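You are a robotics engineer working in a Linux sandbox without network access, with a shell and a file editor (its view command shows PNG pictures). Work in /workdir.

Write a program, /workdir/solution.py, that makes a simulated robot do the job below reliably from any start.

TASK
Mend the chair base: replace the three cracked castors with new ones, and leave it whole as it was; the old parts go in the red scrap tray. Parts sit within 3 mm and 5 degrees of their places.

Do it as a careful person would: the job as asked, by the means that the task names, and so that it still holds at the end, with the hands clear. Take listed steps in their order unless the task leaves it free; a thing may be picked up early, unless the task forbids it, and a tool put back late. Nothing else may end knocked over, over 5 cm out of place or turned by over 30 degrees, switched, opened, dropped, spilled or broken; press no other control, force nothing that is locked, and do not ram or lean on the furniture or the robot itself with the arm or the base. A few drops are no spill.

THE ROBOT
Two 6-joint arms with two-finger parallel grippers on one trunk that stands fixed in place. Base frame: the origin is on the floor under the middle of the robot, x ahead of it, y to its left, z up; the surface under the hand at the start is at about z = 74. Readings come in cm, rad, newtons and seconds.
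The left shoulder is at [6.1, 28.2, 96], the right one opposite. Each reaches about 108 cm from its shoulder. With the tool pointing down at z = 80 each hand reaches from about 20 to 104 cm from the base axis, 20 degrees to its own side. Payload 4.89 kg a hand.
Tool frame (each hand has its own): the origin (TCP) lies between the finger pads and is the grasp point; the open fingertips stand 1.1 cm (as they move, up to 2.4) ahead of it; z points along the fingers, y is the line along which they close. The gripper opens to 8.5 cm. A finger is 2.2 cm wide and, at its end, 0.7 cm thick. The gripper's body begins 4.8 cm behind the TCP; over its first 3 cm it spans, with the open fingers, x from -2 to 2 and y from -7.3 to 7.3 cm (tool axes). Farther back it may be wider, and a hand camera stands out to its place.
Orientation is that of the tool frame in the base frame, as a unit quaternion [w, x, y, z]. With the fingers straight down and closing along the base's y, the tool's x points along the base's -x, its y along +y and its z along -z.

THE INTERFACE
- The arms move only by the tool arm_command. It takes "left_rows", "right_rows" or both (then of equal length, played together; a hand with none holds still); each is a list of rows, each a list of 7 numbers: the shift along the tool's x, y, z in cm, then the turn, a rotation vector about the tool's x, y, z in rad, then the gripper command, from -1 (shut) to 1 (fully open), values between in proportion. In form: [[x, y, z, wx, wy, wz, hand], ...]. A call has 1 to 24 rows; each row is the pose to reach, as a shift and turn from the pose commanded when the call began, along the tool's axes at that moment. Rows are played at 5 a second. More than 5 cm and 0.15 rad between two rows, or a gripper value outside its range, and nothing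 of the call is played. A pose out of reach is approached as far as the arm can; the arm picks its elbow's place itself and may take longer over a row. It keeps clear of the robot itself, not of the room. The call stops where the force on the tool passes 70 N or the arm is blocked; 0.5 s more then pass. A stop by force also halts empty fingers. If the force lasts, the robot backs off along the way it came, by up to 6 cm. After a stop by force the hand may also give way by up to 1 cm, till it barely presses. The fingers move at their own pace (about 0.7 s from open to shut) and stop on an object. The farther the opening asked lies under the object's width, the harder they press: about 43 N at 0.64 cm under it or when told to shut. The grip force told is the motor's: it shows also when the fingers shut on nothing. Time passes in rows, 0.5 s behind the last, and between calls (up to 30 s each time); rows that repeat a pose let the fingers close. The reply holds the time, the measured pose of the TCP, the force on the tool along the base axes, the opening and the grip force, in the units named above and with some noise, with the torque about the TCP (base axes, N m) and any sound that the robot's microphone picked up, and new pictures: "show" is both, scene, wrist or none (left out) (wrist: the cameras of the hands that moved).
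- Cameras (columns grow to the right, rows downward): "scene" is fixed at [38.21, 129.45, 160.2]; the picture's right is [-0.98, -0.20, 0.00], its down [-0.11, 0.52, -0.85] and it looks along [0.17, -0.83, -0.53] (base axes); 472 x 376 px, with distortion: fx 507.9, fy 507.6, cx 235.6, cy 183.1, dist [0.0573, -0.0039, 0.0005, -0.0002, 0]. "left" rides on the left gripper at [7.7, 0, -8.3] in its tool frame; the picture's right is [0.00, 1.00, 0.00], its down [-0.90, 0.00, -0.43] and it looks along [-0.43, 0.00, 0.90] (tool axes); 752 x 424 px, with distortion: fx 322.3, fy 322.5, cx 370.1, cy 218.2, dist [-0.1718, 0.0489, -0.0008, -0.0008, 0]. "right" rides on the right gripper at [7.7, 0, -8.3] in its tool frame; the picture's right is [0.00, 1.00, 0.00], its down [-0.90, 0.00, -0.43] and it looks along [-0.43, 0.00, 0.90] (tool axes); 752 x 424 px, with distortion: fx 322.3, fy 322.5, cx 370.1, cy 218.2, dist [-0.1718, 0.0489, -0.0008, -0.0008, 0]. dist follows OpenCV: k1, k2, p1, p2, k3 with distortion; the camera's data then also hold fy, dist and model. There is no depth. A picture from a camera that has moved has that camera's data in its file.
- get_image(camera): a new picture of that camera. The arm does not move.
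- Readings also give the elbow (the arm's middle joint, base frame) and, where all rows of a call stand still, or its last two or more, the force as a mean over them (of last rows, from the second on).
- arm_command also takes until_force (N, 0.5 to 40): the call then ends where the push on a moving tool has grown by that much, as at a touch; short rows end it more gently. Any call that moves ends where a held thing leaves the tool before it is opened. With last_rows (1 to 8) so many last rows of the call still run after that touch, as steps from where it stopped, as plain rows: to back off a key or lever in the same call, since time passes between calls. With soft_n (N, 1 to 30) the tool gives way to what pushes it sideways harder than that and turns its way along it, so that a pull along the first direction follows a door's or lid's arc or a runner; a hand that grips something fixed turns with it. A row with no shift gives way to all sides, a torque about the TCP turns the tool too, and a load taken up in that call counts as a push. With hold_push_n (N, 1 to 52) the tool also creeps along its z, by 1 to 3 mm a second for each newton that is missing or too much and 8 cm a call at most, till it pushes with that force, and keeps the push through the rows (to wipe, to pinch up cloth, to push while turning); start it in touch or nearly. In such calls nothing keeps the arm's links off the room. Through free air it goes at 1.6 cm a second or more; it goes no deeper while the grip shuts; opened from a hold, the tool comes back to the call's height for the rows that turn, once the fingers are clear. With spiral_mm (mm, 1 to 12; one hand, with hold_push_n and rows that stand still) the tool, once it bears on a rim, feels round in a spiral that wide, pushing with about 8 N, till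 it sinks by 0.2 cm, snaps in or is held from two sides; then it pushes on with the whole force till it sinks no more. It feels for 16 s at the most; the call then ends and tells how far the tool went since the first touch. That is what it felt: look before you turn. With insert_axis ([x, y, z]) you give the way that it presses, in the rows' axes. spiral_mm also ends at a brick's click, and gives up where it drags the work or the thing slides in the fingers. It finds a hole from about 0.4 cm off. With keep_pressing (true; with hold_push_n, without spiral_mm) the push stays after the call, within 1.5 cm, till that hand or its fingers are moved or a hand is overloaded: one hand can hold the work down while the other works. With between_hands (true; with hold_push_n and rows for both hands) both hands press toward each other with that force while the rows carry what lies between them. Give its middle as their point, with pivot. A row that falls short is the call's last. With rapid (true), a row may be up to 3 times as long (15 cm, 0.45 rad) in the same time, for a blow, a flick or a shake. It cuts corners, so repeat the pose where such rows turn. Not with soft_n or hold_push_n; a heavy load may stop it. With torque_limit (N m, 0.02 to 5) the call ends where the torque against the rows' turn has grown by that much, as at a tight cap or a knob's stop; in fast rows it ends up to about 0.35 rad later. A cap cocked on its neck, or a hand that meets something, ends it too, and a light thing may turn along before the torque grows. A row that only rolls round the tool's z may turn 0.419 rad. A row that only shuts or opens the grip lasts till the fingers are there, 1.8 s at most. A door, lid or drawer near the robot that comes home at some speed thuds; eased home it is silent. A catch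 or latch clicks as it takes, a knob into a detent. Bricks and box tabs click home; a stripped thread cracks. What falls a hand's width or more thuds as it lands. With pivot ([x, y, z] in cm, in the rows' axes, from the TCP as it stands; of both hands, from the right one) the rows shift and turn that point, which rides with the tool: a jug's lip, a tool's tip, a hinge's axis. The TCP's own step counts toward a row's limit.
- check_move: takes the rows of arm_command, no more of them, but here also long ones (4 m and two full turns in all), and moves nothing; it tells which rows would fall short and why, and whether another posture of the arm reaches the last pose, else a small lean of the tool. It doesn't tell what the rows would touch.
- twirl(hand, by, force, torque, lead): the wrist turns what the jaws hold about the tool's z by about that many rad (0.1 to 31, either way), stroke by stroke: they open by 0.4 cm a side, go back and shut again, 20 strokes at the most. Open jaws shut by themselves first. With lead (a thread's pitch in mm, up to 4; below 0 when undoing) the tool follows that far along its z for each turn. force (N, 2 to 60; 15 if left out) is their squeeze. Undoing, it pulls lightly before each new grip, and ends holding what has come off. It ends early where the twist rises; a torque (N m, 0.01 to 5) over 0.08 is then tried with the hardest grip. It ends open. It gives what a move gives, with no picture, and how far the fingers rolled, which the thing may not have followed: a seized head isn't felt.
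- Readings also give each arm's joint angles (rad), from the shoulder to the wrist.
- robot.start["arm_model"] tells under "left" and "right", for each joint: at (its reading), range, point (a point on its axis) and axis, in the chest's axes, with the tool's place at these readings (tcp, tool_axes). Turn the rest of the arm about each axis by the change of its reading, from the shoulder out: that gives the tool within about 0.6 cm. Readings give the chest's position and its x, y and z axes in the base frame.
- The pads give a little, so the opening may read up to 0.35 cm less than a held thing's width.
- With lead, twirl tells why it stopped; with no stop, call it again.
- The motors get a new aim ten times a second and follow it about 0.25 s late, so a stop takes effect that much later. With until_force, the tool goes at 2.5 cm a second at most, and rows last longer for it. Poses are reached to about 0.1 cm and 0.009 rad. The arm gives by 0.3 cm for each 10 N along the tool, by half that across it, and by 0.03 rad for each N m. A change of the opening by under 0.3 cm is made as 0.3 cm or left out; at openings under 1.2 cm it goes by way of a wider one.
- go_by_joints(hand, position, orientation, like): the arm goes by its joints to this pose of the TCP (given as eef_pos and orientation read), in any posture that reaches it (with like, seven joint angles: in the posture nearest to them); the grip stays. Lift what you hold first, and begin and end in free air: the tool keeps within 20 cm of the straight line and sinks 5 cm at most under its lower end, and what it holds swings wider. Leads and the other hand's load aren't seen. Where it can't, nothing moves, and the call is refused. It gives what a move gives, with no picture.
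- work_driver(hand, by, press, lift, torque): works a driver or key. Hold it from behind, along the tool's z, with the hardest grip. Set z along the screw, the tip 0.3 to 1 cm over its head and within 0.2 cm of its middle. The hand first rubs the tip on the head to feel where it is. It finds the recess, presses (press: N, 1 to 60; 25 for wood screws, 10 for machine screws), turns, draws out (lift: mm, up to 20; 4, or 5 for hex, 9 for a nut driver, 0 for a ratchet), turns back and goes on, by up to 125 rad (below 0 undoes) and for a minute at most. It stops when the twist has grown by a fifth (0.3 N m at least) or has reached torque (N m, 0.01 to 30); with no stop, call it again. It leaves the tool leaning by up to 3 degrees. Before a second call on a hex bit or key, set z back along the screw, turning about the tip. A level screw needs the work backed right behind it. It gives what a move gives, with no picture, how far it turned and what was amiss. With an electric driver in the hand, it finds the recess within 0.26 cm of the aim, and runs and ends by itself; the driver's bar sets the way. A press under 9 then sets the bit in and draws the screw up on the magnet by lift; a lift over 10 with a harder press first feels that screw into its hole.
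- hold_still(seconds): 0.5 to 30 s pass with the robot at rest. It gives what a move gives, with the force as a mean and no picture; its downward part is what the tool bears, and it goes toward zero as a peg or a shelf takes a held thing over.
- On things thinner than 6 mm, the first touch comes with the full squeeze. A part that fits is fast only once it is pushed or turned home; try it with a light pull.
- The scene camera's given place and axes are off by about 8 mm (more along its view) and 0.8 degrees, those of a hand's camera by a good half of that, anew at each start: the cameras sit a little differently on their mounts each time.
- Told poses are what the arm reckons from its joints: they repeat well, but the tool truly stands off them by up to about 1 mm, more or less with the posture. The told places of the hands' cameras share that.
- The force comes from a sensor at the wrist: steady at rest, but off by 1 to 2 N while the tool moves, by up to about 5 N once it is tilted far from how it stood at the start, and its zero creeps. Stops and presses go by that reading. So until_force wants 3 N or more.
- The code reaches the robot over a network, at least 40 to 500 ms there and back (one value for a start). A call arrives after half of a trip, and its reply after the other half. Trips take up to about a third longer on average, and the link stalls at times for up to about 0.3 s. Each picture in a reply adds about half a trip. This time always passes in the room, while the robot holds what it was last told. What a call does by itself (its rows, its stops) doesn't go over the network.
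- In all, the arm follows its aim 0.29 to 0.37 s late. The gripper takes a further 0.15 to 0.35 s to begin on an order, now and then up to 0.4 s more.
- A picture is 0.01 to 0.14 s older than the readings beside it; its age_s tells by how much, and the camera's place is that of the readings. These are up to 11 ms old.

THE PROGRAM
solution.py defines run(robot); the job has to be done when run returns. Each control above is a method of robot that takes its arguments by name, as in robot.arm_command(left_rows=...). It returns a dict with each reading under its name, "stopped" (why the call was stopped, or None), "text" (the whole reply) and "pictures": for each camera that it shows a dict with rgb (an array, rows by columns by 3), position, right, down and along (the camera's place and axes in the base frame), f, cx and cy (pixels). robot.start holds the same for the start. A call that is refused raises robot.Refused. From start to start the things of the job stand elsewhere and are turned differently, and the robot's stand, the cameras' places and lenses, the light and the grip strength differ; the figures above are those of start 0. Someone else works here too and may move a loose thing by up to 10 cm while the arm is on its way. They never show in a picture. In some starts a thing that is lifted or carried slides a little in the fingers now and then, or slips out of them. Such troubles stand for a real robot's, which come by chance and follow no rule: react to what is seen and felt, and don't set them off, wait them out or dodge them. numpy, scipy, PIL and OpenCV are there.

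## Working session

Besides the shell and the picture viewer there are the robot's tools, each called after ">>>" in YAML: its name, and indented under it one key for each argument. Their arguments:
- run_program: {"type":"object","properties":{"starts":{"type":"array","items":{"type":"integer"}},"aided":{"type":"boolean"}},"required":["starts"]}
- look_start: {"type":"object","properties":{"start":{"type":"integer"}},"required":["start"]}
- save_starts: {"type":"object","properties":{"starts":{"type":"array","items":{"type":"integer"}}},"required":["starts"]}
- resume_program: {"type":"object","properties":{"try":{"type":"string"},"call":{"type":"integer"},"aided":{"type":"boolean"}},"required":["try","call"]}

Start 0 reads:
t: 0.0
left_eef_pos: [54.63, 28.86, 112.33]
left_orientation: [-0.001, 0.0, 1.0, -0.001]
left_force: [0.0, 0.0, 0.0]
left_wrist_torque: [0.0, 0.0, 0.0]
left_grip_width: 8.53
left_grip_force: 0.0
left_joint angles: [-0.005, -0.014, 0.0, 1.634, 1.62, 1.569, -0.005]
left_elbow: [5.39, 41.31, 138.5]
right_eef_pos: [64.91, -23.94, 109.86]
right_orientation: [0.0, -0.001, 1.0, 0.0]
right_force: [0.0, 0.0, 0.0]
right_wrist_torque: [0.0, 0.0, 0.0]
right_grip_width: 8.53
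right_grip_force: 0.1
right_joint angles: [0.079, 0.264, 0.0, 1.384, 1.648, 1.571, 0.077]
right_elbow: [17.0, -40.4, 137.0]
chest position: [0.0, 0.0, 96.01]
chest axes: [[1.0, 0.0, 0.0], [0.0, 1.0, 0.0], [0.0, 0.0, 1.0]]
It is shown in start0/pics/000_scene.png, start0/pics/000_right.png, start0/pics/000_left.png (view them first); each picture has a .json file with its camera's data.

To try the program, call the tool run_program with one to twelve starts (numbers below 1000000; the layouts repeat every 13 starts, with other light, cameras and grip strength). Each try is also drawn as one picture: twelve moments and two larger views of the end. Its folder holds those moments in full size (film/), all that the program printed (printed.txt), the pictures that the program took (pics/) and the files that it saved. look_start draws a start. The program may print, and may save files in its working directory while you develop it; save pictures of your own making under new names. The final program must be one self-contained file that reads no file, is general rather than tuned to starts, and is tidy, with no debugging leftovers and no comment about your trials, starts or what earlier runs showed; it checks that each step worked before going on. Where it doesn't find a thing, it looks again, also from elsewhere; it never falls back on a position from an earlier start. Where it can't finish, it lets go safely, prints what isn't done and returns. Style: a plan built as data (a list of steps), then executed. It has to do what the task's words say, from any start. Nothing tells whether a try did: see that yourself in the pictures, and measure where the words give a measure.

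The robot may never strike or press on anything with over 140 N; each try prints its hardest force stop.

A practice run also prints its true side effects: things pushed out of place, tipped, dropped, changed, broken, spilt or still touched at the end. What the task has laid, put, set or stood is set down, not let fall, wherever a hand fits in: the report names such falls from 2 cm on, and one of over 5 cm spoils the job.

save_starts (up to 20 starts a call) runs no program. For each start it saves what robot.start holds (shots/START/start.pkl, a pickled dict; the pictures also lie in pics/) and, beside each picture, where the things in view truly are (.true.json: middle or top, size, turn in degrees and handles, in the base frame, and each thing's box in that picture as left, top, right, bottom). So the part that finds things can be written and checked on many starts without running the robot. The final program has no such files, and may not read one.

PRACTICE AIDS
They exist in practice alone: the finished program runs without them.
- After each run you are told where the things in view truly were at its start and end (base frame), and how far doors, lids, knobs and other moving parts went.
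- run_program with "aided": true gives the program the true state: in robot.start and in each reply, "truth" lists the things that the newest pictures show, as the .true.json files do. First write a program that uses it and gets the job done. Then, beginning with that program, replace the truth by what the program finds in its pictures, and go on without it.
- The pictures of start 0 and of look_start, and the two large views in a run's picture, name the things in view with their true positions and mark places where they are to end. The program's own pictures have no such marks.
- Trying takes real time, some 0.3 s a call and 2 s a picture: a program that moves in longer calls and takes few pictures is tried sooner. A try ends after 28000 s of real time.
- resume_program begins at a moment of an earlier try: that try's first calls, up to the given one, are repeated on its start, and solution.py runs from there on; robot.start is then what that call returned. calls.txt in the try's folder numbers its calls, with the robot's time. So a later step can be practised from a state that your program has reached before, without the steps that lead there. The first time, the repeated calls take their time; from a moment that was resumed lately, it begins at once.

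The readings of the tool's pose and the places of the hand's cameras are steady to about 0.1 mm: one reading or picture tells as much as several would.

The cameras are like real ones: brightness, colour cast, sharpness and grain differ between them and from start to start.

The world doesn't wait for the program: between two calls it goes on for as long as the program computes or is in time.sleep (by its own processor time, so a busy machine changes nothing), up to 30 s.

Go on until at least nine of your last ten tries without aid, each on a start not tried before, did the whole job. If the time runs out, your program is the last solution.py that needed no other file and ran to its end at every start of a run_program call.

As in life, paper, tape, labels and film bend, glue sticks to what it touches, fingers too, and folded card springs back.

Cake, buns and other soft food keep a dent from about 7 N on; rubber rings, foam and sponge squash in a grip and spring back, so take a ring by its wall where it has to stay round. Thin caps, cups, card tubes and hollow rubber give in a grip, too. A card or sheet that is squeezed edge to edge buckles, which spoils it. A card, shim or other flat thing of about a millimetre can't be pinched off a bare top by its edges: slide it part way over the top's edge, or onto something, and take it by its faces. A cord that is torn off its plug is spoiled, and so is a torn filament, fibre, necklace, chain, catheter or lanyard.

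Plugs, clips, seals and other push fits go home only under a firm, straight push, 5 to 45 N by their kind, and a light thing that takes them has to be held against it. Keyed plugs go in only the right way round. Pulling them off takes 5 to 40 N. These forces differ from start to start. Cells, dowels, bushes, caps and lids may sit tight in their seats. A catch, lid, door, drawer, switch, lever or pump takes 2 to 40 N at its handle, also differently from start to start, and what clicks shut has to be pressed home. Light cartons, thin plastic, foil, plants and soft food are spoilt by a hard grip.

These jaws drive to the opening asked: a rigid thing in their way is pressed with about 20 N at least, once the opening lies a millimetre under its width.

```bash
cd /workdir; ls -laR . | head -50; cat start0/pics/*.json; nproc; python3 -c "import cv2,scipy,numpy;print(cv2.__version__,scipy.__version__,numpy.__version__)"; pip list 2>/dev/null
```

```text
.:
total 16
drwxr-xr-x  4 agent agent 4096 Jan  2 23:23 .
drwxr-xr-x 22 root  root  4096 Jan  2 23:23 ..
drwxr-xr-x  2 agent agent 4096 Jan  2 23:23 pics
drwxr-xr-x  3 agent agent 4096 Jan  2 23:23 start0

./pics:
total 8
drwxr-xr-x 2 agent agent 4096 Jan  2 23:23 .
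drwxr-xr-x 4 agent agent 4096 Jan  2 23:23 ..

./start0:
total 12
drwxr-xr-x 3 agent agent 4096 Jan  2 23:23 .
drwxr-xr-x 4 agent agent 4096 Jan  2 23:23 ..
drwxr-xr-x 2 agent agent 4096 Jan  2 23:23 pics

./start0/pics:
total 1004
drwxr-xr-x 2 agent agent   4096 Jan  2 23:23 .
drwxr-xr-x 3 agent agent   4096 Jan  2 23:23 ..
-rw-r--r-- 1 agent agent    274 Jan  1  1970 000_left.json
-rw-r--r-- 1 agent agent 362710 Jan  1  1970 000_left.png
-rw-r--r-- 1 agent agent    271 Jan  1  1970 000_right.json
-rw-r--r-- 1 agent agent 389912 Jan  1  1970 000_right.png
-rw-r--r-- 1 agent agent    276 Jan  1  1970 000_scene.json
-rw-r--r-- 1 agent agent 248675 Jan  1  1970 000_scene.png
{"position": [46.98, 28.9, 120.68], "right": [0.0014, 1.0, -0.0017], "down": [0.9035, -0.0005, 0.4286], "along": [0.4286, -0.0022, -0.9035], "f": 322.3, "cx": 370.1, "cy": 218.2, "fy": 322.5, "dist": [-0.1718, 0.0489, -0.0008, -0.0008, 0], "model": "radial", "age_s": 0.035}{"position": [57.16, -23.96, 118.2], "right": [-0.0003, 1.0, -0.0003], "down": [0.9028, 0.0004, 0.43], "along": [0.43, -0.0002, -0.9028], "f": 322.3, "cx": 370.1, "cy": 218.2, "fy": 322.5, "dist": [-0.1718, 0.0489, -0.0008, -0.0008, 0], "model": "radial", "age_s": 0.033}{"position": [38.21, 129.45, 160.2], "right": [-0.9788, -0.2048, 0.0], "down": [-0.1089, 0.5206, -0.8468], "along": [0.1734, -0.8289, -0.5319], "f": 507.9, "cx": 235.6, "cy": 183.1, "fy": 507.6, "dist": [0.0573, -0.0039, 0.0005, -0.0002, 0], "model": "radial", "age_s": 0.041}2
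4.12.0 1.16.1 2.3.5
```

View /workdir/start0/pics/000_scene.png

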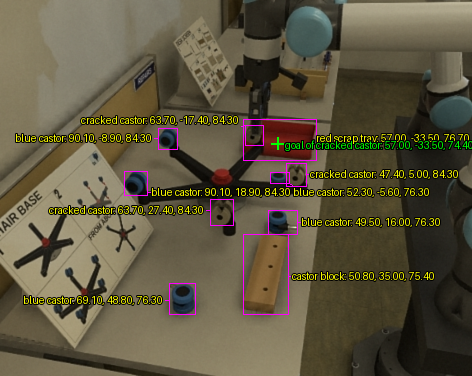

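View /workdir/start0/pics/000_left.png

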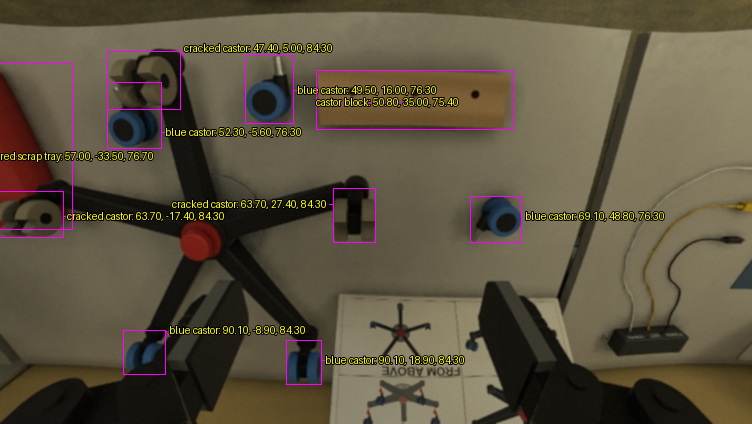

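View /workdir/start0/pics/000_right.png

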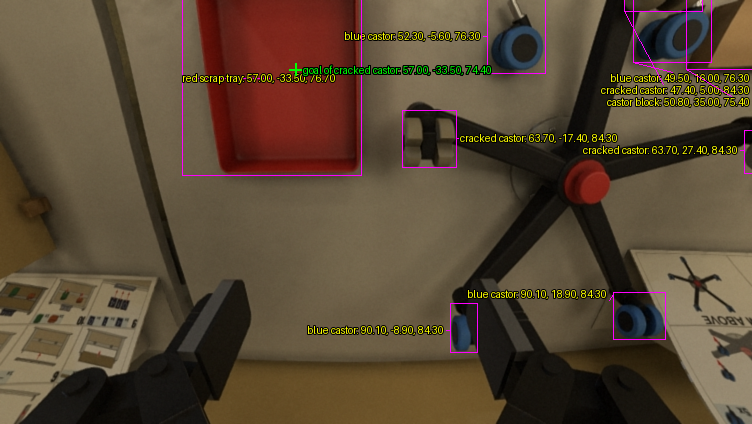

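>>> save_starts:
  starts: [0,1,2,3,4,5,6,7,8,9,10,11,12,13,14,15,16,17,18,19]

```text
shots/0: start.pkl, pics/000_scene.true.json, pics/000_right.true.json, pics/000_left.true.json
shots/1: start.pkl, pics/000_scene.true.json, pics/000_right.true.json, pics/000_left.true.json
shots/2: start.pkl, pics/000_scene.true.json, pics/000_right.true.json, pics/000_left.true.json
shots/3: start.pkl, pics/000_scene.true.json, pics/000_right.true.json, pics/000_left.true.json
shots/4: start.pkl, pics/000_scene.true.json, pics/000_right.true.json, pics/000_left.true.json
shots/5: start.pkl, pics/000_scene.true.json, pics/000_right.true.json, pics/000_left.true.json
shots/6: start.pkl, pics/000_scene.true.json, pics/000_right.true.json, pics/000_left.true.json
shots/7: start.pkl, pics/000_scene.true.json, pics/000_right.true.json, pics/000_left.true.json
shots/8: start.pkl, pics/000_scene.true.json, pics/000_right.true.json, pics/000_left.true.json
shots/9: start.pkl, pics/000_scene.true.json, pics/000_right.true.json, pics/000_left.true.json
shots/10: start.pkl, pics/000_scene.true.json, pics/000_right.true.json, pics/000_left.true.json
shots/11: start.pkl, pics/000_scene.true.json, pics/000_right.true.json, pics/000_left.true.json
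shots/12: start.pkl, pics/000_scene.true.json, pics/000_right.true.json, pics/000_left.true.json
shots/13: start.pkl, pics/000_scene.true.json, pics/000_right.true.json, pics/000_left.true.json
shots/14: start.pkl, pics/000_scene.true.json, pics/000_right.true.json, pics/000_left.true.json
shots/15: start.pkl, pics/000_scene.true.json, pics/000_right.true.json, pics/000_left.true.json
shots/16: start.pkl, pics/000_scene.true.json, pics/000_right.true.json, pics/000_left.true.json
shots/17: start.pkl, pics/000_scene.true.json, pics/000_right.true.json, pics/000_left.true.json
shots/18: start.pkl, pics/000_scene.true.json, pics/000_right.true.json, pics/000_left.true.json
shots/19: start.pkl, pics/000_scene.true.json, pics/000_right.true.json, pics/000_left.true.json
```

```bash
cd /workdir; ls -R shots | head -30; cat shots/0/pics/*.true.json; python3 -c "
import pickle
d=pickle.load(open('shots/0/start.pkl','rb'))
for k,v in d.items():
    if k!='pictures': print(k,v)
    else:
        for c,p in v.items(): print(c,{a:(b if a!='rgb' else b.shape) for a,b in p.items()})
"
```

```text
shots:
0
1
10
11
12
13
14
15
16
17
18
19
2
3
4
5
6
7
8
9

shots/0:
pics
start.pkl

shots/0/pics:
000_left.json
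000_left.png
000_left.true.json
{"time_s": 0.0, "things": [{"name": "blue castor", "centre": [69.1, 48.8, 76.3], "size": [4.7, 5.4, 8.0], "yaw": -36.0, "tilt": 90, "foot_top_z": [74.0, 78.7], "box": [470, 196, 521, 242]}, {"name": "blue castor", "centre": [49.5, 16.0, 76.3], "size": [4.7, 5.4, 8.0], "yaw": 172.0, "tilt": 90, "foot_top_z": [74.0, 78.7], "box": [245, 55, 293, 123]}, {"name": "blue castor", "centre": [90.1, -8.9, 84.3], "size": [4.7, 5.4, 8.0], "yaw": -90.0, "tilt": 0, "foot_top_z": [80.3, 88.3], "box": [123, 330, 165, 374]}, {"name": "blue castor", "centre": [90.1, 18.9, 84.3], "size": [4.7, 5.4, 8.0], "yaw": -90.0, "tilt": 0, "foot_top_z": [80.3, 88.3], "box": [286, 340, 321, 384]}, {"name": "blue castor", "centre": [52.3, -5.6, 76.3], "size": [4.7, 5.4, 8.0], "yaw": -162.0, "tilt": 90, "foot_top_z": [74.0, 78.7], "box": [107, 82, 161, 148]}, {"name": "cracked castor", "centre": [47.4, 5.0, 84.3], "size": [4.7, 5.4, 8.0], "yaw": -90.0, "tilt": 0, "foot_top_z": [80.3, 88.3], "box": [107, 51, 180, 109]}, {"name": "cracked castor", "centre": [63.7, -17.4, 84.3], "size": [4.7, 5.4, 8.0], "yaw": -90.0, "tilt": 0, "foot_top_z": [80.3, 88.3], "box": [-11, 191, 63, 237]}, {"name": "cracked castor", "centre": [63.7, 27.4, 84.3], "size": [4.7, 5.4, 8.0], "yaw": -90.0, "tilt": 0, "foot_top_z": [80.3, 88.3], "box": [333, 188, 375, 242]}, {"name": "scrap tray", "top": [57.0, -33.5, 74.4], "size": [17.4, 23.4], "yaw": -90.0}, {"name": "red scrap tray", "centre": [57.0, -33.5, 76.7], "size": [18.0, 24.0, 5.5], "yaw": -90.0, "tilt": 0, "foot_top_z": [74.0, 79.5], "box": [-30, 63, 72, 229]}, {"name": "castor block", "centre": [50.8, 35.0, 75.4], "size": [25.0, 7.0, 2.8], "yaw": -90.0, "tilt": 0, "foot_top_z": [74.0, 76.8], "box": [316, 70, 513, 129]}]}{"time_s": 0.0, "things":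 [{"name": "blue castor", "centre": [69.1, 48.8, 76.3], "size": [4.7, 5.4, 8.0], "yaw": -36.0, "tilt": 90, "foot_top_z": [74.0, 78.7]}, {"name": "blue castor", "centre": [49.5, 16.0, 76.3], "size": [4.7, 5.4, 8.0], "yaw": 172.0, "tilt": 90, "foot_top_z": [74.0, 78.7], "box": [633, -3, 711, 62]}, {"name": "blue castor", "centre": [90.1, -8.9, 84.3], "size": [4.7, 5.4, 8.0], "yaw": -90.0, "tilt": 0, "foot_top_z": [80.3, 88.3], "box": [450, 303, 477, 352]}, {"name": "blue castor", "centre": [90.1, 18.9, 84.3], "size": [4.7, 5.4, 8.0], "yaw": -90.0, "tilt": 0, "foot_top_z": [80.3, 88.3], "box": [613, 292, 665, 339]}, {"name": "blue castor", "centre": [52.3, -5.6, 76.3], "size": [4.7, 5.4, 8.0], "yaw": -162.0, "tilt": 90, "foot_top_z": [74.0, 78.7], "box": [487, -4, 545, 73]}, {"name": "cracked castor", "centre": [47.4, 5.0, 84.3], "size": [4.7, 5.4, 8.0], "yaw": -90.0, "tilt": 0, "foot_top_z": [80.3, 88.3], "box": [624, -2, 702, 11]}, {"name": "cracked castor", "centre": [63.7, -17.4, 84.3], "size": [4.7, 5.4, 8.0], "yaw": -90.0, "tilt": 0, "foot_top_z": [80.3, 88.3], "box": [402, 110, 456, 167]}, {"name": "cracked castor", "centre": [63.7, 27.4, 84.3], "size": [4.7, 5.4, 8.0], "yaw": -90.0, "tilt": 0, "foot_top_z": [80.3, 88.3], "box": [744, 130, 762, 173]}, {"name": "scrap tray", "top": [57.0, -33.5, 74.4], "size": [17.4, 23.4], "yaw": -90.0}, {"name": "red scrap tray", "centre": [57.0, -33.5, 76.7], "size": [18.0, 24.0, 5.5], "yaw": -90.0, "tilt": 0, "foot_top_z": [74.0, 79.5], "box": [182, -16, 361, 175]}, {"name": "castor block", "centre": [50.8, 35.0, 75.4], "size": [25.0, 7.0, 2.8], "yaw": -90.0, "tilt": 0, "foot_top_z": [74.0, 76.8], "box": [686, -7, 777, 69]}]}{"time_s": 0.0, "things": [{"name": "blue castor", "centre": [69.1, 48.8, 76.3], "size": [4.7, 5.4, 8.0], "yaw":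 -36.0, "tilt": 90, "foot_top_z": [74.0, 78.7], "box": [169, 283, 195, 314]}, {"name": "blue castor", "centre": [49.5, 16.0, 76.3], "size": [4.7, 5.4, 8.0], "yaw": 172.0, "tilt": 90, "foot_top_z": [74.0, 78.7], "box": [268, 210, 297, 234]}, {"name": "blue castor", "centre": [90.1, -8.9, 84.3], "size": [4.7, 5.4, 8.0], "yaw": -90.0, "tilt": 0, "foot_top_z": [80.3, 88.3], "box": [158, 128, 177, 149]}, {"name": "blue castor", "centre": [90.1, 18.9, 84.3], "size": [4.7, 5.4, 8.0], "yaw": -90.0, "tilt": 0, "foot_top_z": [80.3, 88.3], "box": [124, 171, 147, 195]}, {"name": "blue castor", "centre": [52.3, -5.6, 76.3], "size": [4.7, 5.4, 8.0], "yaw": -162.0, "tilt": 90, "foot_top_z": [74.0, 78.7], "box": [270, 172, 289, 183]}, {"name": "cracked castor", "centre": [47.4, 5.0, 84.3], "size": [4.7, 5.4, 8.0], "yaw": -90.0, "tilt": 0, "foot_top_z": [80.3, 88.3], "box": [286, 163, 306, 186]}, {"name": "cracked castor", "centre": [63.7, -17.4, 84.3], "size": [4.7, 5.4, 8.0], "yaw": -90.0, "tilt": 0, "foot_top_z": [80.3, 88.3], "box": [245, 125, 263, 145]}, {"name": "cracked castor", "centre": [63.7, 27.4, 84.3], "size": [4.7, 5.4, 8.0], "yaw": -90.0, "tilt": 0, "foot_top_z": [80.3, 88.3], "box": [210, 199, 233, 225]}, {"name": "scrap tray", "top": [57.0, -33.5, 74.4], "size": [17.4, 23.4], "yaw": -90.0}, {"name": "red scrap tray", "centre": [57.0, -33.5, 76.7], "size": [18.0, 24.0, 5.5], "yaw": -90.0, "tilt": 0, "foot_top_z": [74.0, 79.5], "box": [243, 119, 316, 160]}, {"name": "castor block", "centre": [50.8, 35.0, 75.4], "size": [25.0, 7.0, 2.8], "yaw": -90.0, "tilt": 0, "foot_top_z": [74.0, 76.8], "box": [243, 234, 288, 314]}]}stopped None
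text t: 0.0
left_eef_pos: [54.63, 28.86, 112.33]
left_orientation: [-0.001, 0.0, 1.0, -0.001]
left_force: [0.0, 0.0, 0.0]
left_wrist_torque: [0.0, 0.0, 0.0]
left_grip_width: 8.53
left_grip_force: 0.0
left_joint angles: [-0.005, -0.014, 0.0, 1.634, 1.62, 1.569, -0.005]
left_elbow: [5.39, 41.31, 138.5]
right_eef_pos: [64.91, -23.94, 109.86]
right_orientation: [0.0, -0.001, 1.0, 0.0]
right_force: [0.0, 0.0, 0.0]
right_wrist_torque: [0.0, 0.0, 0.0]
right_grip_width: 8.53
right_grip_force: 0.1
right_joint angles: [0.079, 0.264, 0.0, 1.384, 1.648, 1.571, 0.077]
right_elbow: [17.0, -40.4, 137.0]
chest position: [0.0, 0.0, 96.01]
chest axes: [[1.0, 0.0, 0.0], [0.0, 1.0, 0.0], [0.0, 0.0, 1.0]]
t 0.0
left_eef_pos [54.63, 28.86, 112.33]
left_orientation [-0.001, 0.0, 1.0, -0.001]
left_force [0.0, 0.0, 0.0]
left_wrist_torque [0.0, 0.0, 0.0]
left_grip_width 8.53
left_grip_force 0.0
left_joint angles [-0.005, -0.014, 0.0, 1.634, 1.62, 1.569, -0.005]
left_elbow [5.39, 41.31, 138.5]
right_eef_pos [64.91, -23.94, 109.86]
right_orientation [0.0, -0.001, 1.0, 0.0]
right_force [0.0, 0.0, 0.0]
right_wrist_torque [0.0, 0.0, 0.0]
right_grip_width 8.53
right_grip_force 0.1
right_joint angles [0.079, 0.264, 0.0, 1.384, 1.648, 1.571, 0.077]
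right_elbow [17.0, -40.4, 137.0]
chest position [0.0, 0.0, 96.01]
chest axes [[1.0, 0.0, 0.0], [0.0, 1.0, 0.0], [0.0, 0.0, 1.0]]
scene {'position': array([ 38.21, 129.45, 160.2 ]), 'right': array([-0.9788, -0.2048,  0.    ]), 'down': array([-0.1089,  0.5206, -0.8468]), 'along': array([ 0.1734, -0.8289, -0.5319]), 'f': 507.9, 'cx': 235.6, 'cy': 183.1, 'fy': 507.6, 'dist': array([ 0.0573, -0.0039,  0.0005, -0.0002,  0.    ]), 'model': 'radial', 'age_s': 0.041, 'rgb': (376, 472, 3)}
right {'position': array([ 57.16, -23.96, 118.2 ]), 'right': array([-3.e-04,  1.e+00, -3.e-04]), 'down': array([9.028e-01, 4.000e-04, 4.300e-01]), 'along': array([ 4.300e-01, -2.000e-04, -9.028e-01]), 'f': 322.3, 'cx': 370.1, 'cy': 218.2, 'fy': 322.5, 'dist': array([-0.1718,  0.0489, -0.0008, -0.0008,  0.    ]), 'model': 'radial', 'age_s': 0.033, 'rgb': (424, 752, 3)}
left {'position': array([ 46.98,  28.9 , 120.68]), 'right': array([ 0.0014,  1.    , -0.0017]), 'down': array([ 9.035e-01, -5.000e-04,  4.286e-01]), 'along': array([ 0.4286, -0.0022, -0.9035]), 'f': 322.3, 'cx': 370.1, 'cy': 218.2, 'fy': 322.5, 'dist': array([-0.1718,  0.0489, -0.0008, -0.0008,  0.    ]), 'model': 'radial', 'age_s': 0.035, 'rgb': (424, 752, 3)}
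arm_model {'left': {'at': [-0.00559, -0.01344, 0.0, 1.63398, 1.61949, 1.56975, -0.00576], 'range': [[-2.96706, 2.96706], [-1.65806, 1.95477], [0.0, 0.0], [0.03491, 2.86234], [-1.15192, 4.76475], [-2.96706, 2.96706], [-3.05433, 3.05433]], 'point': [[6.0, 42.0, 0.0], [6.08, 28.2, 0.0], [6.08, 28.2, 0.0], [5.43, 41.3, 42.5], [44.59, 41.52, 40.55], [44.66, 28.82, 40.55], [54.65, 28.86, 30.53]], 'axis': [[0.0, 0.0, -1.0], [-0.0056, 1.0, 0.0], [0.0, 0.0, 0.0], [-0.0056, 1.0, 0.0], [0.0056, -1.0, 0.0], [1.0, 0.0056, -0.0011], [0.0011, 0.0011, 1.0]], 'slides': [False, False, False, False, False, False, False], 'tcp': [54.63, 28.85, 16.33], 'tool_axes': [[-1.0, 0.0002, 0.0011], [0.0002, 1.0, -0.0011], [-0.0011, -0.0011, -1.0]]}, 'right': {'at': [0.07837, 0.26302, 0.0, 1.38405, 1.64759, 1.57045, 0.07714], 'range': [[-2.96706, 2.96706], [-1.65806, 1.95477], [0.0, 0.0], [0.03491, 2.86234], [-1.15192, 4.76475], [-2.96706, 2.96706], [-3.05433, 3.05433]], 'point': [[6.0, -42.0, 0.0], [4.92, -28.24, 0.0], [4.92, -28.24, 0.0], [16.96, -40.44, 41.04], [55.93, -37.38, 38.05], [54.93, -24.72, 38.05], [64.91, -23.93, 28.06]], 'axis': [[0.0, 0.0, 1.0], [-0.0782, 0.9969, 0.0], [0.0, 0.0, 0.0], [-0.0782, 0.9969, 0.0], [0.0782, -0.9969, 0.0], [-0.9969, -0.0782, -0.0005], [0.0004, 0.0003, -1.0]], 'slides': [False, False, False, False, False, False, False], 'tcp': [64.91, -23.93, 13.85], 'tool_axes': [[-1.0, -0.0012, -0.0005], [-0.0012, 1.0, 0.0003], [0.0004, 0.0003, -1.0]]}}
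```

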